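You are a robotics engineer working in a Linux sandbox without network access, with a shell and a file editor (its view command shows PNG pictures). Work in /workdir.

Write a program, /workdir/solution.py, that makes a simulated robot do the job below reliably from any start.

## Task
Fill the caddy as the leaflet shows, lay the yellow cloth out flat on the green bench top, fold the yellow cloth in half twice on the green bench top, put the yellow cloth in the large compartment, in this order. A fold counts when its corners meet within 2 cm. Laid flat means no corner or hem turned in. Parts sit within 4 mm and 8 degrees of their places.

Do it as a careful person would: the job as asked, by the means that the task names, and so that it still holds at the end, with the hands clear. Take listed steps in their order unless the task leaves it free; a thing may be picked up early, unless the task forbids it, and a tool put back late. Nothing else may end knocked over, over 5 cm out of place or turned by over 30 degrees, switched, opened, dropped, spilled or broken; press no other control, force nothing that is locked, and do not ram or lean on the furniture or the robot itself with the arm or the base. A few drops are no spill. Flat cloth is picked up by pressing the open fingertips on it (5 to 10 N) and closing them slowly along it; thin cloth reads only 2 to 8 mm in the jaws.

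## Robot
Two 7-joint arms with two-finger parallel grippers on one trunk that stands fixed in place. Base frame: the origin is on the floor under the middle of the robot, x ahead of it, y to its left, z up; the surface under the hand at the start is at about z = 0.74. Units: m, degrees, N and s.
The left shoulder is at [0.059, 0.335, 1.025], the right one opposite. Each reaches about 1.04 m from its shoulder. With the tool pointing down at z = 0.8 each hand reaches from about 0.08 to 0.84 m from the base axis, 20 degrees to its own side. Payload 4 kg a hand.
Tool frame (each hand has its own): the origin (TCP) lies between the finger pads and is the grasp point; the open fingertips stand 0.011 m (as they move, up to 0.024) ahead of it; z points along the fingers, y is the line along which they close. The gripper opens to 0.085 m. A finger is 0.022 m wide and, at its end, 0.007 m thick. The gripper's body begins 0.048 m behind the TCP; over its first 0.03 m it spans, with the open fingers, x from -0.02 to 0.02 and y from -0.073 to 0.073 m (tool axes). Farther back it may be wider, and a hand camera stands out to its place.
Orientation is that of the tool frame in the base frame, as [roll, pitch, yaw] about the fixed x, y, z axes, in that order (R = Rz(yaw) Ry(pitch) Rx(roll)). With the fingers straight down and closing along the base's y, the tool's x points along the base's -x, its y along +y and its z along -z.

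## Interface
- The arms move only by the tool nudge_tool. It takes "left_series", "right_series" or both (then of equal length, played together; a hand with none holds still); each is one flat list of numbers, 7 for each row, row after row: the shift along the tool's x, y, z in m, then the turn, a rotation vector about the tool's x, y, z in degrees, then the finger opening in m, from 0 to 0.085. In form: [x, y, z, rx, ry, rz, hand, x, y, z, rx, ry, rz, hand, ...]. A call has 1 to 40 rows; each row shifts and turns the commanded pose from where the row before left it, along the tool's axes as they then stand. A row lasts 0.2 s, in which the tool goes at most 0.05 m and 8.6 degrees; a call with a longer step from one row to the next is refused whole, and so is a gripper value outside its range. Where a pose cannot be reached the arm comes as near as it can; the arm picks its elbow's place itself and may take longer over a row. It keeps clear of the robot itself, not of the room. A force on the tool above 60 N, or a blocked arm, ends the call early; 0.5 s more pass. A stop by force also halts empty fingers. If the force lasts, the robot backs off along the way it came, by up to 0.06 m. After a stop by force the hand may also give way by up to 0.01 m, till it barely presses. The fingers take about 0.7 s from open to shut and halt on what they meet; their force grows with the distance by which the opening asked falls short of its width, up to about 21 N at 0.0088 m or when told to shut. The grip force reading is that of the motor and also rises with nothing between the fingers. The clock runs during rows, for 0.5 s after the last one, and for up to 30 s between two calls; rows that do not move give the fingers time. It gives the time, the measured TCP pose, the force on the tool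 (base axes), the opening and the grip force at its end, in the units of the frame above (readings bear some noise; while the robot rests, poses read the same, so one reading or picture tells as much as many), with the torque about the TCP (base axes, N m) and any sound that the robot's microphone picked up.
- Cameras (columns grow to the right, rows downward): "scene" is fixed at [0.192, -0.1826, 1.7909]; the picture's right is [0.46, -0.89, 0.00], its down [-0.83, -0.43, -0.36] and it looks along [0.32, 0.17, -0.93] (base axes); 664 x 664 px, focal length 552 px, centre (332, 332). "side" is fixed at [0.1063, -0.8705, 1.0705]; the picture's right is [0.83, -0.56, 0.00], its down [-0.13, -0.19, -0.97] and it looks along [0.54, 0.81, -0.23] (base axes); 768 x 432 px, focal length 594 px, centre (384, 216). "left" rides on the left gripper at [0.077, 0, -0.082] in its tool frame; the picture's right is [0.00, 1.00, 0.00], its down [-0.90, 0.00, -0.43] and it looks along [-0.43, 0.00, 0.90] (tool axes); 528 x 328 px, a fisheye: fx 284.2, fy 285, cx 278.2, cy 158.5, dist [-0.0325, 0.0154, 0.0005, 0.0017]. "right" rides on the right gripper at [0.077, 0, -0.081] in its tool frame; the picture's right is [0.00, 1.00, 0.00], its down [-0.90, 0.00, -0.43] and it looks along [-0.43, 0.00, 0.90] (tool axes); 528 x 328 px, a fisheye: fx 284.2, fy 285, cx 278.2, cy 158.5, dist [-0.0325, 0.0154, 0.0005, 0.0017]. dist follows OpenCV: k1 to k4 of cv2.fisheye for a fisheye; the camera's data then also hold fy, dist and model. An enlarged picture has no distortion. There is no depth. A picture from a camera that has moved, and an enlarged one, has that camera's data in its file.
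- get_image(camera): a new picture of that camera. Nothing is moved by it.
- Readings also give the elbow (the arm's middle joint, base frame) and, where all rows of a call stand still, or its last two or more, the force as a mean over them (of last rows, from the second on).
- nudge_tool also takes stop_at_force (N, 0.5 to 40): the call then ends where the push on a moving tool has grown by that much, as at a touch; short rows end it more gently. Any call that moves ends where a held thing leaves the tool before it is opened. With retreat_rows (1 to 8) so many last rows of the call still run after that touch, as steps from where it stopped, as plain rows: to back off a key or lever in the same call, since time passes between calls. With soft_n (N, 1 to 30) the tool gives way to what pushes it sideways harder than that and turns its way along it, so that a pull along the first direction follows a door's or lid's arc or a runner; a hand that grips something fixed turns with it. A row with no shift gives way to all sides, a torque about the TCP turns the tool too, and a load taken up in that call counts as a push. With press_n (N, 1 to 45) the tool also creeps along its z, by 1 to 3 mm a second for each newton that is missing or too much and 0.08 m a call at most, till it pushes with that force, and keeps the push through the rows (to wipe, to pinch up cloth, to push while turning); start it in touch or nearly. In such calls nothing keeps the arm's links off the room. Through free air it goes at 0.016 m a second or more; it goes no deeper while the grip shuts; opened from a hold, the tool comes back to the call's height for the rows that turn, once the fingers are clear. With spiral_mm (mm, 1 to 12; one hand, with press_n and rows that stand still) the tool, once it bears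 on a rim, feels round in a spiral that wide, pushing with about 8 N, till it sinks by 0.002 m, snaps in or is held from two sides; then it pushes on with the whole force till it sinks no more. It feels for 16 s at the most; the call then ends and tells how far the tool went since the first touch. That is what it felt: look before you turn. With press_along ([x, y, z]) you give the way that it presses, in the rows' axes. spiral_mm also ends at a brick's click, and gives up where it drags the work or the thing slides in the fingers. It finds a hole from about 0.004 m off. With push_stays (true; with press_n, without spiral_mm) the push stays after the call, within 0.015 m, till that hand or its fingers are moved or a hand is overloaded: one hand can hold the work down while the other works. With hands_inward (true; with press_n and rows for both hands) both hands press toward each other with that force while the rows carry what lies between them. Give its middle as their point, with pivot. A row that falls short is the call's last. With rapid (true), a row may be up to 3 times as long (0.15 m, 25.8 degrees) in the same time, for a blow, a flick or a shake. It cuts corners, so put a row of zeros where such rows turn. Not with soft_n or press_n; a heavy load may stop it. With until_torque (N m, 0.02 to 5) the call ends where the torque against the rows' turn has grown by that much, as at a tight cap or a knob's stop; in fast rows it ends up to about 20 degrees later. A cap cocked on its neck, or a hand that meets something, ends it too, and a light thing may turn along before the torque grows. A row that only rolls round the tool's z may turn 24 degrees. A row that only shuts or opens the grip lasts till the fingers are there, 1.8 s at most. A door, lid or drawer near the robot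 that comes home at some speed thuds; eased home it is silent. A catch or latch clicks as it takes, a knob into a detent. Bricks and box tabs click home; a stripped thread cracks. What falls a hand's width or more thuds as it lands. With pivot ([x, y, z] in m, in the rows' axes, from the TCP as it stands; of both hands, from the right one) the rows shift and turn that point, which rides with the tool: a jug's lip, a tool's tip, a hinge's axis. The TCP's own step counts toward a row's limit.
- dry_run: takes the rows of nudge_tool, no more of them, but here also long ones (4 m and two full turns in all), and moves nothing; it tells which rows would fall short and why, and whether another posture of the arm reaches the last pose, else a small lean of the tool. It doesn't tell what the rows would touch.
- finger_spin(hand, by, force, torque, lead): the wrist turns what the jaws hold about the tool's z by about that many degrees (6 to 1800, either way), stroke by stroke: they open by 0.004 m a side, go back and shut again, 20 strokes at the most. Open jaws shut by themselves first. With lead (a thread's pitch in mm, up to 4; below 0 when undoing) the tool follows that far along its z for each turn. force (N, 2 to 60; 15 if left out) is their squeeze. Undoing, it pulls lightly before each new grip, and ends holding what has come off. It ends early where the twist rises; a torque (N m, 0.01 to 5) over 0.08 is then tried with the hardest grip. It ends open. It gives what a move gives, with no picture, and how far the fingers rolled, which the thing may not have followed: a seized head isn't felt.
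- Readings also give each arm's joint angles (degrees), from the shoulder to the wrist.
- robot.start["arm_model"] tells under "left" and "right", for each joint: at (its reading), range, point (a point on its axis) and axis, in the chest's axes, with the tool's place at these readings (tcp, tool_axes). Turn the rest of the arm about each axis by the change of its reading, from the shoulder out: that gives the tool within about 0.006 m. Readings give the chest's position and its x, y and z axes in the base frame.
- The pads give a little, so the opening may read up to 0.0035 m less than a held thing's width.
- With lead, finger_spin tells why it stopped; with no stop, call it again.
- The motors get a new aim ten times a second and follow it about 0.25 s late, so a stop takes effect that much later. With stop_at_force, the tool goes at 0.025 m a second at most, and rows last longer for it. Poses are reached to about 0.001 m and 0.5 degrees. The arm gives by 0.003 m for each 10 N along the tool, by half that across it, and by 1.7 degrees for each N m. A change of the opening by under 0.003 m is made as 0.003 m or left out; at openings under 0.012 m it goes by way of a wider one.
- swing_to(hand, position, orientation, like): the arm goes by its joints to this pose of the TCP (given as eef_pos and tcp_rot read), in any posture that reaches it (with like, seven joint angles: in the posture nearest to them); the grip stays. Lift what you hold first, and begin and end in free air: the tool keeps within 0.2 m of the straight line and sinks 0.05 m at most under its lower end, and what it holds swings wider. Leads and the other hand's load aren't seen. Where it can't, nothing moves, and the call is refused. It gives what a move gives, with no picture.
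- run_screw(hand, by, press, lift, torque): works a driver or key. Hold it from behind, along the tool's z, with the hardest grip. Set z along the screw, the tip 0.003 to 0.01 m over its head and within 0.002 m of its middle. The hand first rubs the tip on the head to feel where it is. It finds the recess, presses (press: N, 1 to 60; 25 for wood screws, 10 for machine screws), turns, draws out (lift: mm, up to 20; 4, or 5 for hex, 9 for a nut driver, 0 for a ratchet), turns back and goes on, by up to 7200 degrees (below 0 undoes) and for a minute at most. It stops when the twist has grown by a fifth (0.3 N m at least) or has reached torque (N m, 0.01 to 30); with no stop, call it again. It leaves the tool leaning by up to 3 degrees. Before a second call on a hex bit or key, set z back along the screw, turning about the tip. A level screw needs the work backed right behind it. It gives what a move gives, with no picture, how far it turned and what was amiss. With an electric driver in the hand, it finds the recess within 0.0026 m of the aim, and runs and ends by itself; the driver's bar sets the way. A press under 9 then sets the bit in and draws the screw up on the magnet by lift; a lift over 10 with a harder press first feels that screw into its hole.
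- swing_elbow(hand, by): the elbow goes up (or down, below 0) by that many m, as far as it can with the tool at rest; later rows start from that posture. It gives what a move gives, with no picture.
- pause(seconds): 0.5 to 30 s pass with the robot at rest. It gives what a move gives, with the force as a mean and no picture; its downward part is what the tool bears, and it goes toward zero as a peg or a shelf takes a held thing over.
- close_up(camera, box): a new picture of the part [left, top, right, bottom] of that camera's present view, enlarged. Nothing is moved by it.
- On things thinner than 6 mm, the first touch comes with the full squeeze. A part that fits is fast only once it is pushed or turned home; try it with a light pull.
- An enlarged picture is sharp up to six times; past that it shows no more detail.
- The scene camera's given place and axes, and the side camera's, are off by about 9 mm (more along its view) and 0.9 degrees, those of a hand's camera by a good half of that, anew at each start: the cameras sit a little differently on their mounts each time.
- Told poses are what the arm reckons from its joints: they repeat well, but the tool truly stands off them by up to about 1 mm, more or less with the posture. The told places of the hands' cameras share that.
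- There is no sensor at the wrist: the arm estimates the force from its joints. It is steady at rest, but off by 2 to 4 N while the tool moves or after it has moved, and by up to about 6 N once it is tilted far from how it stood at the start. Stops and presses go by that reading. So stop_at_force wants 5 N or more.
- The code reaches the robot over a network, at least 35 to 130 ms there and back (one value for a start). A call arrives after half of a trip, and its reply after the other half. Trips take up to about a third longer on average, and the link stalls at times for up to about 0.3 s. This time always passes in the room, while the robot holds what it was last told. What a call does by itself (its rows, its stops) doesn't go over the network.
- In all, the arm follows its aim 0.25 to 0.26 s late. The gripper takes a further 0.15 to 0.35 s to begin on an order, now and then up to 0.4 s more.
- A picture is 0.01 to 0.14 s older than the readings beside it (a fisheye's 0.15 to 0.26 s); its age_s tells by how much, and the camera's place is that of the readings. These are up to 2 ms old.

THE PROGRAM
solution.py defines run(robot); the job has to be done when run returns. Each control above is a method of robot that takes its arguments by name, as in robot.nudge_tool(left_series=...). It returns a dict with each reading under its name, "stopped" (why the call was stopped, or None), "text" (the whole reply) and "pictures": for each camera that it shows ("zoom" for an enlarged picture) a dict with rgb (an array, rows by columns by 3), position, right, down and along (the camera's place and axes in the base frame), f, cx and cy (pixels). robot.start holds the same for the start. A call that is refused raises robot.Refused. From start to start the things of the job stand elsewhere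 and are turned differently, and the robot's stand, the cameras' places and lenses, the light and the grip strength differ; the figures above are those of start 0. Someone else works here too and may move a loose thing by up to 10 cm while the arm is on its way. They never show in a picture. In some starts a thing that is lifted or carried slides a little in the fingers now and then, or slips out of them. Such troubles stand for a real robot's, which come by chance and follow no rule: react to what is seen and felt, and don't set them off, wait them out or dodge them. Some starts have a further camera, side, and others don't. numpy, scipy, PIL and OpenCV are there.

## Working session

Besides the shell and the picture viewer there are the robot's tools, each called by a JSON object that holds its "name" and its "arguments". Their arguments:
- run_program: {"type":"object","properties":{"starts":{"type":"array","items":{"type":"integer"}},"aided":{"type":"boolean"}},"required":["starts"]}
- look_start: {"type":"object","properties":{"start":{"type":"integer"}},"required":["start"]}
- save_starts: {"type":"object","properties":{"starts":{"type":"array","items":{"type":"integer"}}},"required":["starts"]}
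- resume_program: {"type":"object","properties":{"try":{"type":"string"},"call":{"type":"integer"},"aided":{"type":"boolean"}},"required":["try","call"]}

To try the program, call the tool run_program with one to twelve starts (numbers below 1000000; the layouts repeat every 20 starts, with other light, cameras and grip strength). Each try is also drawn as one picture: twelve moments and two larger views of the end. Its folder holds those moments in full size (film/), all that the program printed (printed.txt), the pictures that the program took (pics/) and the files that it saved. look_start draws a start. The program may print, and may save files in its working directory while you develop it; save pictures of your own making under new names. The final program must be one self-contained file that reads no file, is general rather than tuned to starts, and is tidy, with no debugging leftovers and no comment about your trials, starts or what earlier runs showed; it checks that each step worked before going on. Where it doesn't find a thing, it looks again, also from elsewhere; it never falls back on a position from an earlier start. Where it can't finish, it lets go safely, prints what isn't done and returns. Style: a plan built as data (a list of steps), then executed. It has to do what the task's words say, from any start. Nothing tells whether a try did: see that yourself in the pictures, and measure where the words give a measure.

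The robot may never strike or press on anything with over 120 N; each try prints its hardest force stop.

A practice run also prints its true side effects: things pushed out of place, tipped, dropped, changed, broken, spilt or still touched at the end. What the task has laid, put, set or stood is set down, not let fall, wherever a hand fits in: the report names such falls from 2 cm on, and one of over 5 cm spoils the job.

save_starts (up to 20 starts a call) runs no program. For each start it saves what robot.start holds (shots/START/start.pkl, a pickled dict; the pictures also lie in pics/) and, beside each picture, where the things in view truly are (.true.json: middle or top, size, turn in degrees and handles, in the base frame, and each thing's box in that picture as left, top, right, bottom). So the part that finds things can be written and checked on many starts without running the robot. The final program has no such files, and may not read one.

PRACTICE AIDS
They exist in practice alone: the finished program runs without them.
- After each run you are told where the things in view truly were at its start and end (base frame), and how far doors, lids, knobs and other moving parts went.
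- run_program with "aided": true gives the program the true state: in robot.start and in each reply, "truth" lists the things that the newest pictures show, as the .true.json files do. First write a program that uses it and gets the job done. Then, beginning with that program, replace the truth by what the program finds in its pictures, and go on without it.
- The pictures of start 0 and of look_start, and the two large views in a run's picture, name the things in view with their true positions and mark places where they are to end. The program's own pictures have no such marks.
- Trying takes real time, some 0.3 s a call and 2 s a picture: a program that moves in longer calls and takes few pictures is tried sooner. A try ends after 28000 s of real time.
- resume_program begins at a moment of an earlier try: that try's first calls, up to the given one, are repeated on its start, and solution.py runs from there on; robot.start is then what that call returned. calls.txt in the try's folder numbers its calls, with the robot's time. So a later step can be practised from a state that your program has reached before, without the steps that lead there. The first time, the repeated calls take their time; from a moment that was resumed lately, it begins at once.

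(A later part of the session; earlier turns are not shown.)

```bash
cd /workdir; ls; ls dev dev/src; wc -l dev/src/*.py dev/*.py; cat dev/build.sh
```

```text
dev
my
pics
runs
shots
solution.py
start0
dev:
build.sh
cam.py
common.py
dbg.py
e1.py
e2.py
e3.py
e4.py
e5.py
e6.py
e7.py
e8.py
fb.py
fc.py
kin.py
last.sh
lib.py
mont.py
src
t2.py
t3.py
t4.py
t5.py
t_survey.py
util.py
x0.py

dev/src:
10_motion.py
20_camera.py
30_sight.py
40_things.py
50_workplace.py
60_filling.py
   394 dev/src/10_motion.py
    81 dev/src/20_camera.py
   185 dev/src/30_sight.py
   231 dev/src/40_things.py
    80 dev/src/50_workplace.py
   242 dev/src/60_filling.py
    31 dev/cam.py
   107 dev/common.py
    44 dev/dbg.py
    23 dev/e1.py
    35 dev/e2.py
    56 dev/e3.py
    29 dev/e4.py
    49 dev/e5.py
   122 dev/e6.py
    13 dev/e7.py
     9 dev/e8.py
    40 dev/fb.py
    40 dev/fc.py
    23 dev/kin.py
  1223 dev/lib.py
    13 dev/mont.py
    10 dev/t2.py
    20 dev/t3.py
    24 dev/t4.py
    14 dev/t5.py
    19 dev/t_survey.py
    17 dev/util.py
    35 dev/x0.py
  3209 total
#!/bin/bash
# usage: build.sh [experiment.py]  -> /workdir/solution.py
cd /workdir/dev
first=1; : > lib.py
for f in src/*.py; do [ $first = 1 ] || printf '\n\n' >> lib.py; first=0; cat $f >> lib.py; done
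if [ -n "$1" ]; then cat lib.py dbg.py $1 > ../solution.py; else cp lib.py ../solution.py; fi
python3 -c "import ast;ast.parse(open('/workdir/solution.py').read())"
```

```bash
cd /workdir; cat dev/src/10_motion.py
```

```text
"""Fill a shoe care caddy, then spread, fold and stow its cloth, with two arms."""
import itertools
from dataclasses import dataclass, field, replace

import cv2
import numpy as np
from scipy import ndimage
from scipy.optimize import least_squares, minimize
from scipy.spatial import cKDTree
from scipy.spatial.transform import Rotation

SIDES = ("left", "right")
UP = np.array([0.0, 0.0, 1.0])
BENCH = 0.74
WIDE_OPEN = 0.085


class Trouble(Exception):
    """A step cannot go on as planned."""


# ---------------------------------------------------------------- geometry

def unit(vector):
    vector = np.asarray(vector, float)
    return vector / (np.linalg.norm(vector, axis=-1, keepdims=True) + 1e-12)


def length(vector):
    return np.linalg.norm(vector, axis=-1)


def wrap(angle, period=360.0):
    return (angle + period / 2) % period - period / 2


def bearing(vector):
    return float(np.degrees(np.arctan2(vector[1], vector[0])))


def toward(angle):
    return np.array([np.cos(np.radians(angle)), np.sin(np.radians(angle))])


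def across(vector):
    """The vector turned a quarter turn to the left."""
    vector = np.asarray(vector)
    return np.stack([-vector[..., 1], vector[..., 0]], -1)


def cross2(a, b):
    return a[..., 0] * b[..., 1] - a[..., 1] * b[..., 0]


def at_height(points, z):
    points = np.asarray(points, float)[..., :2]
    return np.concatenate([points, np.broadcast_to(z, points.shape[:-1])[..., None]], -1)


def spin(angle):
    c, s = toward(angle)
    return np.array([[c, -s, 0.0], [s, c, 0.0], [0.0, 0.0, 1.0]])


def turn_matrix(rotvec):
    return cv2.Rodrigues(np.asarray(rotvec, float))[0]


def turn_vector(matrix):
    return Rotation.from_matrix(matrix).as_rotvec()


def block(xs, ys, zs):
    """The corners of a box."""
    return np.array(list(itertools.product(xs, ys, zs)))


@dataclass(frozen=True)
class Spot:
    """A place and a turn on the level."""
    xy: np.ndarray
    yaw: float = 0.0

    def place(self, points):
        points = np.asarray(points, float)
        size = points.shape[-1]
        return points @ spin(self.yaw)[:size, :size].T + at_height(self.xy, 0.0)[:size]

    def local(self, points):
        return (np.asarray(points)[..., :2] - self.xy) @ spin(self.yaw)[:2, :2]

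    def gap(self, points, size):
        """How far points lie outside a rectangle of this size that stands here."""
        over = np.abs(self.local(points)) - np.asarray(size[:2]) / 2
        return length(np.maximum(over, 0.0)) + np.minimum(over.max(-1), 0.0)


FINGERS_DOWN = np.diag([-1.0, 1.0, -1.0])


@dataclass(frozen=True)
class Pose:
    """A tool pose: the hand's camera looks along `heading`; `lean` tips the tool about the base's x and y."""
    pos: np.ndarray
    heading: float = 0.0
    lean: np.ndarray = field(default_factory=lambda: np.zeros(2))

    @property
    def axes(self):
        return turn_matrix(np.radians([*self.lean, 0.0])) @ spin(self.heading) @ FINGERS_DOWN

    @staticmethod
    def from_axes(pos, axes):
        pivot = np.cross(-UP, axes[:, 2])
        lean = unit(pivot) * np.arctan2(length(pivot), -axes[2, 2])
        upright = turn_matrix(-lean) @ axes
        return Pose(np.array(pos, float), bearing(-upright[:, 0]), np.degrees(lean[:2]))

    def shifted(self, shift):
        return replace(self, pos=self.pos + shift)

    def at(self, z):
        return replace(self, pos=at_height(self.pos, z))

    def blend(self, other, share):
        return Pose(self.pos + share * (other.pos - self.pos),
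                    self.heading + share * (other.heading - self.heading),
                    self.lean + share * (other.lean - self.lean))


def lean_toward(direction, angle):
    """The lean that swings the fingertips toward a level direction."""
    return -across(unit(np.asarray(direction)[:2])) * angle


def fingertip(opening):
    """How far the fingertips stand ahead of the TCP."""
    return np.sqrt(0.0605 ** 2 - (opening / 2 - 0.0052) ** 2) - 0.0367


# Balls (x, y, z, radius in the tool frame) that stand for the fingers, the gripper, its camera and the wrist.
HAND_BALLS = np.array([(0, 0.025, 0, 0.025), (0, -0.025, 0, 0.025), (0, 0.04, -0.05, 0.035), (0, -0.04, -0.05, 0.035),
                       (0, 0, -0.11, 0.05), (0.077, 0, -0.095, 0.035), (0, 0, -0.22, 0.09)])


def with_tips_at(point, heading, lean=np.zeros(2), opening=0.0):
    """The pose that has the point midway between the fingertips."""
    pose = Pose(np.asarray(point, float), heading, lean)
    return pose.shifted(-fingertip(opening) * pose.axes[:, 2])


# ---------------------------------------------------------------- arms

class Arm:
    """One arm's kinematics, its commanded pose and its latest readings."""

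    ELBOW_CHOICES = (-30, -10, -50, 10, -70, 30)

    def __init__(self, side, start):
        self.side = side
        self.sign = 1.0 if side == "left" else -1.0
        model = start["arm_model"][side]
        chest, origin = np.array(start["chest axes"]).T, np.array(start["chest position"])
        self.reference = np.radians(model["at"])
        self.limits = np.radians(model["range"])
        self.points = np.array(model["point"]) @ chest.T + origin
        self.pivots = unit(np.array(model["axis"]) @ chest.T)
        self.tcp = chest @ model["tcp"] + origin
        self.tool = Rotation.from_matrix(chest @ np.array(model["tool_axes"]).T).as_matrix()
        tip, self.straight_axes, joints, _ = self.forward(np.zeros(7))
        self.shoulder = at_height(joints[0], joints[1][2])
        self.links = np.diff([joints[1][2], joints[3][2], joints[5][2], tip[2]])
        self.room = lambda pose: 1.0
        self.take_readings(start)
        self.aim = self.pose
        self.opening = min(self.width, WIDE_OPEN)

    def take_readings(self, reply):
        axes = Rotation.from_euler("xyz", reply[f"{self.side}_tcp_rot"], degrees=True).as_matrix()
        self.pose = Pose.from_axes(reply[f"{self.side}_eef_pos"], axes)
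        self.joints = np.radians(reply[f"{self.side}_joint angles"])
        self.width = reply[f"{self.side}_grip_width"]
        self.force = np.array(reply.get(f"{self.side}_mean force", reply[f"{self.side}_contact_force"]))

    def forward(self, joints):
        turn, shift, points, pivots = np.eye(3), np.zeros(3), [], []
        for angle, point, pivot in zip(joints - self.reference, self.points, self.pivots):
            points.append(turn @ point + shift)
            pivots.append(turn @ pivot)
            step = turn_matrix(pivot * angle)
            shift = shift + turn @ (point - step @ point)
            turn = turn @ step
        return turn @ self.tcp + shift, turn @ self.tool, np.array(points), np.array(pivots)

    def settle(self, joints, pose):
        """The nearest joint angles that give the pose, or None."""
        goal = pose.axes
        for _ in range(12):
            tip, axes, points, pivots = self.forward(joints)
            error = np.concatenate([pose.pos - tip, 0.3 * cv2.Rodrigues(goal @ axes.T)[0].ravel()])
            if length(error) < 3e-4:
                return joints
            jacobian = np.vstack([np.cross(pivots, tip - points).T, 0.3 * pivots.T])
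            step = jacobian.T @ np.linalg.solve(jacobian @ jacobian.T + 1e-5 * np.eye(6), error)
            joints = joints + step * min(1.0, 0.4 / np.abs(step).max())
        return None

    def margin(self, joints):
        """Degrees left to the nearest joint limit."""
        return float(np.degrees(np.minimum(joints - self.limits[:, 0], self.limits[:, 1] - joints).min()))

    def posture_with(self, pose, elbow):
        """Joint angles for a pose with the third joint at about `elbow` degrees, or None."""
        upper, fore, hand = self.links
        reach = pose.pos - hand * pose.axes[:, 2] - self.shoulder
        bend = (reach @ reach - upper ** 2 - fore ** 2) / (2 * upper * fore)
        if abs(bend) > 0.995:
            return None
        q3, q4 = np.radians(elbow), np.arccos(bend)
        out, aside, along = fore * np.sin(q4) * np.cos(q3), fore * np.sin(q4) * np.sin(q3), upper + fore * bend
        if abs(reach[2]) > np.hypot(out, along):
            return None
        q2 = np.arccos(reach[2] / np.hypot(out, along)) - np.arctan2(out, along)
        ahead = out * np.cos(q2) + along * np.sin(q2)
        q1 = np.arctan2(aside, ahead) - self.sign * np.arctan2(reach[1], reach[0])
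        joints = np.array([q1, q2, q3, q4, 0.0, 0.0, 0.0])
        wrist = self.straight_axes @ self.forward(joints)[1].T @ pose.axes @ self.straight_axes.T
        joints[4:] = (self.sign * np.arctan2(wrist[1, 2], wrist[0, 2]), np.arccos(np.clip(wrist[2, 2], -1, 1)),
                      self.sign * np.arctan2(wrist[2, 1], -wrist[2, 0]))
        return self.settle(joints, pose)

    def posture(self, pose, margin=8.0):
        """Comfortable joint angles for a pose that is clear of the room, or None."""
        if self.room(pose) < 0.004:
            return None
        for elbow in self.ELBOW_CHOICES:
            joints = self.posture_with(pose, elbow)
            if joints is not None and self.margin(joints) >= margin:
                return joints
        return None

    def follow(self, joints, poses, margin=3.0):
        """The joint angles after running through the poses, or None where a joint runs out."""
        for pose in poses:
            joints = self.settle(joints, pose)
            if joints is None or self.margin(joints) < margin:
                return None
        return joints

    def wind(self, joints, start, goal):
        """The goal with its heading unwrapped for a straight move from start, and the joints there."""
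        short = wrap(goal.heading - start.heading)
        for change in (short, short - np.copysign(360.0, short)):
            end = replace(goal, heading=start.heading + change)
            count = 1 + int(max(length(end.pos - start.pos) / 0.08, abs(change) / 30,
                                length(end.lean - start.lean) / 20))
            poses = [start.blend(end, (k + 1) / count) for k in range(count)]
            reached = self.follow(joints, poses, min(3.0, self.margin(joints)))
            if reached is not None and min(map(self.room, poses)) > min(0.0, self.room(start) - 0.002):
                return end, reached
        return None, None

    def can_run(self, route):
        """Whether the arm can go along these straight legs from where it is."""
        pose, joints = self.aim, self.joints
        for goal in route:
            pose, joints = self.wind(joints, pose, goal)
            if pose is None:
                return False
        return True

    def around(self, azimuth, radius, z):
        return at_height(self.shoulder[:2] + radius * toward(azimuth), z)

    def routes(self, goal, height):
        """Ways to a goal that cross over at this height or more, the plainest first."""
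        start = self.aim
        up, over = (pose.at(max(pose.pos[2], height)) for pose in (start, goal))
        yield [up, over, goal]
        azimuth = np.mean([bearing(pose.pos - self.shoulder) for pose in (start, goal)])
        middle = self.around(azimuth, 0.5, max(height, min(up.pos[2], over.pos[2])))
        for heading in (start.heading, goal.heading, self.sign * 140):
            yield [up, Pose(middle, heading), over, goal]
        for share in (0.5, 0.0):
            yield [replace(up, lean=up.lean * share), Pose(middle, self.sign * 140), over, goal]


def eased(count):
    """Shares of a move after each of its rows, starting and ending gently."""
    ramp = np.arange(1, count + 1)
    speed = np.minimum(np.minimum(ramp, ramp[::-1]) / 2.5, 1.0)
    return np.cumsum(speed) / speed.sum()


def rows_needed(start, goal, speed):
    steps = max(length(goal.pos - start.pos) / (0.2 * speed),
                (abs(goal.heading - start.heading) + length(goal.lean - start.lean)) / 8.0)
    return next(n for n in itertools.count(max(1, int(steps))) if np.diff(eased(n), prepend=0).max() * steps <= 1)


class Rig:
    """The robot's controls, in base-frame poses."""

    def __init__(self, robot):
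        self.robot = robot
        self.arms = {side: Arm(side, robot.start) for side in SIDES}
        self.left, self.right = self.arms["left"], self.arms["right"]

    def other(self, arm):
        return self.right if arm is self.left else self.left

    def call(self, control, **arguments):
        reply = getattr(self.robot, control)(**arguments)
        for arm in self.arms.values():
            arm.take_readings(reply)
        return reply

    def rest(self, seconds=0.5):
        self.call("pause", seconds=seconds)

    def play(self, tracks, **options):
        """Runs {arm: [(pose, opening), ...]} row by row; returns why it stopped, or None."""
        total = len(next(iter(tracks.values())))
        size = int(np.ceil(total / np.ceil(total / 40)))
        for first in range(0, total, size):
            series = {}
            for arm, track in tracks.items():
                rows = []
                for pose, opening in track[first:first + size]:
                    axes = arm.aim.axes
                    rows += [*(axes.T @ (pose.pos - arm.aim.pos)), *np.degrees(turn_vector(axes.T @ pose.axes)),
                             min(max(opening, 0.0), WIDE_OPEN)]
                    arm.aim, arm.opening = pose, opening
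                series[f"{arm.side}_series"] = [round(float(value), 6) for value in rows]
            stopped = self.call("nudge_tool", **series, **options)["stopped"]
            for arm in tracks:
                off = np.degrees(length(turn_vector(arm.aim.axes.T @ arm.pose.axes)))
                if stopped or "press_n" in options or length(arm.aim.pos - arm.pose.pos) > 0.008 or off > 3:
                    arm.aim = arm.pose
            if stopped:
                return stopped
        return None

    def move(self, routes, speed=0.2, openings=None, still=0, **options):
        """Moves {arm: [poses]} along straight legs, the arms in step; returns why it stopped, or None."""
        openings = {arm: (openings or {}).get(arm, arm.opening) for arm in routes}
        tracks = {arm: [] for arm in routes}
        last = {arm: (arm.aim, arm.joints) for arm in routes}
        for goals in zip(*routes.values()):
            legs = {}
            for arm, goal in zip(routes, goals):
                start, joints = last[arm]
                last[arm] = arm.wind(joints, start, goal)
                if last[arm][0] is None:
                    raise Trouble(f"the {arm.side} arm cannot reach {np.round(goal.pos, 3)}")
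                legs[arm] = (start, last[arm][0])
            count = max(rows_needed(start, goal, speed) for start, goal in legs.values())
            for arm, (start, goal) in legs.items():
                tracks[arm] += [(start.blend(goal, share), openings[arm]) for share in eased(count)]
        for track in tracks.values():
            track += track[-1:] * still
        return self.play(tracks, **options)

    def go(self, arm, *poses, opening=None, **options):
        return self.move({arm: poses}, openings=None if opening is None else {arm: opening}, **options)

    def grip(self, openings, rows=1):
        """Changes the openings {arm: opening} in so many rows, with the tools at rest."""
        self.play({arm: [(arm.aim, value) for value in np.linspace(arm.opening, opening, rows + 1)[1:]]
                   for arm, opening in openings.items()})

    def swing(self, arm, pose, joints):
        """Goes by the joints to a pose, in the posture given."""
        angles = Rotation.from_matrix(pose.axes).as_euler("xyz", degrees=True)
        reply = self.call("swing_to", hand=arm.side, position=[float(v) for v in pose.pos],
                          orientation=[float(v) for v in angles], like=[float(v) for v in np.degrees(joints)])
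        arm.aim = arm.pose if reply["stopped"] or length(arm.pose.pos - pose.pos) > 0.008 else pose
        return reply["stopped"]

    def travel(self, arm, goal, height, **options):
        """Rises to a height, crosses over and comes down to the goal."""
        route = next(filter(arm.can_run, arm.routes(goal, height)), None)
        if route is None:
            raise Trouble(f"the {arm.side} arm finds no way to {np.round(goal.pos, 3)}")
        return self.go(arm, *route, **options)

    def trim(self, arm, goal):
        """Takes out what the measured pose is off from the goal."""
        for _ in range(3):
            shift, turn = goal.pos - arm.pose.pos, goal.axes @ arm.pose.axes.T
            if length(shift) < 4e-4 and length(turn_vector(turn)) < np.radians(0.15):
                break
            aim = Pose.from_axes(arm.aim.pos + 0.8 * shift, turn_matrix(0.8 * turn_vector(turn)) @ arm.aim.axes)
            self.play({arm: [(aim, arm.opening)] * 2})
```

```bash
cd /workdir; cat dev/src/20_camera.py dev/src/30_sight.py
```

```text
# ---------------------------------------------------------------- cameras

class View:
    """A picture with its camera; `mount` corrects the told pose (shift and turn, in the camera's axes)."""

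    def __init__(self, picture, mount=np.zeros(6)):
        self.picture = picture
        self.rgb = picture["rgb"]
        told = np.array([picture["right"], picture["down"], picture["along"]]).T
        left, _, right = np.linalg.svd(told)
        self.told_axes, self.told_origin = left @ right, np.array(picture["position"], float)
        self.focal = np.array([picture["f"], picture.get("fy", picture["f"])])
        self.centre = np.array([picture["cx"], picture["cy"]]) - 0.5
        self.fisheye = picture.get("dist") if picture.get("model") == "fisheye" else None
        self.remount(mount)

    def remount(self, mount):
        self.origin = self.told_origin + self.told_axes @ mount[:3]
        self.axes = self.told_axes @ turn_matrix(mount[3:])
        return self

    def _stretch(self, angle):
        return 1 + sum(k * angle ** (2 * n + 2) for n, k in enumerate(self.fisheye))

    def project(self, points):
        local = (np.asarray(points) - self.origin) @ self.axes
        flat = local[..., :2] / np.maximum(local[..., 2:], 1e-3)
        if self.fisheye is not None:
            radius = length(flat)[..., None] + 1e-9
            angle = np.arctan(radius)
            flat = flat * angle * self._stretch(angle) / radius
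        return flat * self.focal + self.centre

    def rays(self, pixels):
        flat = (np.asarray(pixels, float) - self.centre) / self.focal
        if self.fisheye is not None:
            radius = length(flat)[..., None] + 1e-9
            angle = radius
            for _ in range(5):
                angle = radius / self._stretch(angle)
            flat = flat * np.tan(angle) / radius
        return at_height(flat, 1.0) @ self.axes.T

    def on_level(self, pixels, z):
        rays = self.rays(pixels)
        return self.origin + rays * (z - self.origin[2]) / np.minimum(rays[..., 2:], -1e-3)

    def contains(self, pixels, border=3):
        size = np.array(self.rgb.shape[1::-1])
        return np.all((pixels >= border) & (pixels <= size - 1 - border), axis=-1)


def sample(image, pixels):
    """Bilinear samples of an image at (column, row) positions."""
    flat = np.asarray(pixels, np.float32).reshape(-1, 2)
    padded = np.resize(flat, (-(-len(flat) // 512), 512, 2))
    values = cv2.remap(image, padded, None, cv2.INTER_LINEAR, borderMode=cv2.BORDER_CONSTANT)
    return values.reshape(-1, *image.shape[2:])[:len(flat)].reshape(*np.shape(pixels)[:-1], *image.shape[2:])


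def snap_to_edges(view, image, points, tangents, inward, reach):
    """Finds, near each model point, the step up of `image` toward `inward`.

    Returns the pixels found, the picture's normals there and the steepness of each step.
    """
    pixels = view.project(points)
    along = unit(view.project(points + 1e-3 * tangents) - pixels)
    normals = across(along)
    normals *= np.sign(np.sum(normals * (view.project(points + 1e-3 * inward) - pixels), -1))[:, None]
    offsets = np.arange(-np.ceil(reach) - 2, np.ceil(reach) + 2.1, 0.5)
    grid = pixels[:, None] + offsets[:, None] * normals[:, None]
    profiles = np.mean([sample(image, grid + slide * along[:, None]) for slide in (-2, -1, 0, 1, 2)], axis=0)
    slope = ndimage.gaussian_filter1d(profiles, 1.3, axis=1, order=1, mode="nearest")
    peaks = (slope >= np.roll(slope, 1, 1)) & (slope >= np.roll(slope, -1, 1)) & (np.abs(offsets) <= reach)
    best = np.argmax(np.where(peaks, slope, 0) * np.exp(-0.5 * (offsets / reach) ** 2), axis=1)
    best = np.clip(best, 1, len(offsets) - 2)
    rows = np.arange(len(points))
    before, top, after = (slope[rows, best + k] for k in (-1, 0, 1))
    fine = np.clip(0.25 * (before - after) / np.minimum(before - 2 * top + after, -1e-9), -0.5, 0.5)
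    seen = peaks[rows, best] & view.contains(grid[:, 0]) & view.contains(grid[:, -1])
    return pixels + (offsets[best] + fine)[:, None] * normals, normals, np.where(seen, 2 * top, 0.0)
def align(pairings, guess, moved, reach, stiffness=0.0):
    """Refines parameters so that model edges fall on the edges found.

    `pairings` holds (view, model points, pixels, normals, weights); `moved(x, view, points)` projects the model.
    Returns the parameters and how far each edge point is still off.
    """
    def misses(x):
        return np.concatenate([np.sum((moved(x, view, points) - pixels) * normals, -1) * weights
                               for view, points, pixels, normals, weights in pairings])

    result = least_squares(lambda x: np.concatenate([misses(x), (x - guess) * np.maximum(stiffness, 1e-3)]), guess,
                           loss="cauchy", f_scale=max(0.4, reach / 6), x_scale=0.01, max_nfev=15)
    return result.x, np.abs(misses(result.x))


CAMERA_PLACE = np.array([0.077, 0.0, -0.081])
CAMERA_AXES = {"right": [0.0, 1.0, 0.0], "down": [-0.9028, 0.0, -0.4301], "along": [-0.4301, 0.0, 0.9028]}
MIDDLE_BOX = (130, 0, 426, 296)
FINGER_BOXES = {-1: (70, 180, 218, 328), 1: (338, 180, 486, 328)}
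# Edges of the wide open finger pad on the tool's +y side: two ends in mm, the brighter side, samples.
PAD_EDGES = (
    ((10.89, 44.40, -24.32), (11.07, 44.31, 5.68), (0, 1, 0), 16),
    ((10.89, 49.54, -24.32), (11.01, 49.44, -4.32), (0, -1, 0), 10),
    ((10.88, 45.20, -25.88), (10.88, 48.20, -25.88), (0, 0, 1), 6),
    ((-11.11, 42.80, -24.18), (-10.94, 42.79, 4.82), (0, -1, 0), 16),
    ((-5.90, 42.50, 10.79), (6.10, 42.49, 10.71), (0, -1, 0), 8),
)


def edge_model(edges):
    """Points, tangents and brighter sides along straight edges that are given in mm."""
    rows = [(point / 1000, unit(np.subtract(end, start)), bright)
            for start, end, bright, count in edges for point in np.linspace(start, end, count)]
    return np.array(rows).transpose(1, 0, 2)


def find_mount(pictures):
    """How a hand camera sits on its mount, from pictures [(side of the finger, picture)] of its own pads."""
    shots = []
    for side, picture in pictures:
        view = View({**picture, **CAMERA_AXES, "position": CAMERA_PLACE})
        shots.append((view, 16 * np.sqrt(view.rgb.astype(np.float32).mean(-1)), edge_model(PAD_EDGES) * [1, side, 1]))
    shifts = block(*(np.arange(-span, span, step) for span, step in ((0.012, 8e-4), (0.012, 8e-4), (0.022, 0.002))))
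    scores = 0.0
    for view, image, (points, tangents, bright) in shots:
        soft, pixels = cv2.GaussianBlur(image, (0, 0), 2.5), view.project(points)
        normals = across(unit(view.project(points + 1e-3 * tangents) - pixels))
        normals *= 4 * np.sign(np.sum(normals * (view.project(points + 1e-3 * bright) - pixels), -1))[:, None]
        moved = view.project(points - (shifts @ view.axes.T)[:, None])
        scores = scores + np.clip(sample(soft, moved + normals) - sample(soft, moved - normals), -25, 25).sum(1)
    mount = np.concatenate([shifts[np.argmax(scores)], np.zeros(3)])
    for reach in (10, 6, 3, 2):
        pairings = []
        for view, image, model in shots:
            pixels, normals, steps = snap_to_edges(view.remount(mount), image, *model, reach)
            pairings.append((view, model[0], pixels, normals, steps > 2))
        mount, _ = align(pairings, mount, lambda x, view, points: view.remount(x).project(points), reach, 20.0)
    return mount


def hand_blocks(opening):
    """Convex lumps, in the tool frame, that cover the fingers and the gripper's body."""
    half, tip = opening / 2, fingertip(opening)
    yield block((-0.032, 0.032), (-0.04, 0.04), (-0.075, -0.067))
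    for mirror in ([1, 1, 1], [1, -1, 1]):
        pad = block((-0.012, 0.012), (half - 0.001, half + 0.008), (tip - 0.04, tip + 0.001))
        back = block((-0.012, 0.012), (half, half + 0.016), (tip - 0.045, tip - 0.009))
        knuckle = block((-0.015, 0.015), (half - 0.002, half + 0.034), (tip - 0.06, tip - 0.038))
        root = block((-0.02, 0.02), (0.002, 0.05), (-0.07,))
        yield from (np.vstack([pad, back]) * mirror, np.vstack([knuckle, root]) * mirror)


class Eye:
    """A hand's camera. Its views carry `tint` (colours as shares of the bench's green) and `clear` (not the hand)."""

    def __init__(self, rig, arm):
        self.robot, self.arm = rig.robot, arm
        self.mount, self.green = np.zeros(6), None

    def picture(self, box=None):
        if box is None:
            return self.robot.get_image(camera=self.arm.side)["pictures"][self.arm.side]
        return self.robot.close_up(camera=self.arm.side, box=[float(v) for v in box])["pictures"]["zoom"]

    def finger_pictures(self):
        return [(side, self.picture(box)) for side, box in FINGER_BOXES.items()]

    def calibrate(self, finger_pictures, bench_pictures):
        self.mount = find_mount(finger_pictures)
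        colours = np.concatenate([cv2.blur(picture["rgb"], (3, 3)).reshape(-1, 3) for picture in bench_pictures])
        green = (colours[:, 1] > 1.1 * colours[:, 0]) & (colours[:, 1] > 1.05 * colours[:, 2]) & (colours[:, 1] > 40)
        if green.mean() < 0.03:
            raise Trouble("the green bench top is not in sight")
        self.green = np.median(colours[green], axis=0).astype(np.float32) + 4

    def view(self, picture, pose, opening):
        view = View({**picture, "position": pose.pos + pose.axes @ CAMERA_PLACE}, self.mount)
        view.tint = (view.rgb + np.float32(4)) / self.green
        view.clear = np.ones(view.rgb.shape[:2], np.float32)
        for lump in hand_blocks(opening):
            outline = cv2.convexHull(np.int32(np.round(view.project(pose.pos + lump @ pose.axes.T))))
            cv2.fillConvexPoly(view.clear, outline, 0.0)
        return view

    def look(self, box=MIDDLE_BOX):
        return self.view(self.picture(box), self.arm.pose, self.arm.width)


def viewing_pose(target, distance, heading, pitch=0.0):
    """The pose in which the hand's camera has the target in the middle of the free part of its picture."""
    pose = Pose(np.zeros(3), heading, lean_toward(toward(heading), pitch))
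    return pose.shifted(target - pose.axes @ (distance * unit([-0.3, 0.0, 0.95]) + CAMERA_PLACE))


class Chart:
    """Views laid onto a level plane, each cell from the view that sees it most steeply; columns run along x.

    `red` and `blue` are log ratios to green and `light` is the log brightness; all are zero on the bare bench.
    """

    def __init__(self, views, z, centre, reach, cell):
        self.cell, self.corner = cell, np.asarray(centre)[:2] - reach
        columns, rows = np.int32(np.broadcast_to(reach, 2) * 2 / cell) + 1
        self.points = self.corner + cell * np.dstack(np.meshgrid(np.arange(columns), np.arange(rows)))
        self.tint = np.ones((rows, columns, 3), np.float32)
        steepest, points = np.zeros((rows, columns)), at_height(self.points, z)
        for view in views:
            pixels, rays = view.project(points), unit(points - view.origin)
            steep = -rays[..., 2] * (sample(view.clear, pixels) > 0.99) * (rays @ view.axes[:, 2] > 0.3)
            blur = max(0.5, 0.4 * cell * view.focal[0] / (view.origin[2] - z))
            self.tint[steep > steepest] = sample(cv2.GaussianBlur(view.tint, (0, 0), blur), pixels)[steep > steepest]
            steepest = np.maximum(steepest, steep)
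        self.seen = steepest > 0
        self.red, self.blue, self.light = self.tones(0.7)

    def tones(self, blur):
        red, green, blue = np.log(cv2.GaussianBlur(self.tint, (0, 0), blur) + 1e-3).transpose(2, 0, 1)
        return red - green, blue - green, green

    def cells(self, points):
        return (np.asarray(points)[..., :2] - self.corner) / self.cell

    def read(self, layer, points):
        return sample(np.float32(layer), self.cells(points))

    def outlines(self, mask):
        """The outlines of a mask's patches in base coordinates, the largest first."""
        found, _ = cv2.findContours(np.uint8(mask), cv2.RETR_EXTERNAL, cv2.CHAIN_APPROX_NONE)
        return [self.corner + self.cell * line[:, 0] for line in sorted(found, key=cv2.contourArea, reverse=True)]

    def filled(self, outline):
        return cv2.fillPoly(np.zeros(self.seen.shape, np.uint8), [np.int32(np.round(self.cells(outline)))], 1) > 0

    def gaps(self, mask):
        """The distance from each cell to the mask, below zero inside it."""
        outside, inside = (cv2.distanceTransform(np.uint8(part), cv2.DIST_L2, 5) for part in (~mask, mask))
        return np.clip(outside - inside, -2000, 2000) * self.cell

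    def opened(self, mask, width):
        size = int(width / self.cell) | 1
        disc = cv2.getStructuringElement(cv2.MORPH_ELLIPSE, (size, size))
        return cv2.morphologyEx(np.uint8(mask), cv2.MORPH_OPEN, disc) > 0

    def best_fit(self, inside, around, size, margin, step):
        """The score and Spot of the rectangle with the most `inside` evidence in it and `around` evidence about it."""
        half = int((np.hypot(*size[:2]) / 2 + margin[1]) / self.cell) + 1
        offsets = self.cell * np.dstack(np.meshgrid(*[np.arange(-half, half + 1)] * 2))
        best = (-np.inf, None)
        for yaw in np.arange(0, 180, step):
            gap = Spot(np.zeros(2), yaw).gap(offsets, size)
            zones = ((inside, gap < 0), (around, (gap > margin[0]) & (gap < margin[1])))
            score = sum(cv2.filter2D(np.float32(evidence), -1, np.float32(zone / zone.sum()),
                                     borderType=cv2.BORDER_CONSTANT) for evidence, zone in zones)
            peak = np.unravel_index(np.argmax(score), score.shape)
            if score[peak] > best[0]:
                best = (float(score[peak]), Spot(self.points[peak], float(yaw)))
        return best


def hull(points):
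    return cv2.convexHull(np.float32(points))[:, 0].astype(float)


def area(outline):
    return cv2.contourArea(np.float32(outline))
```

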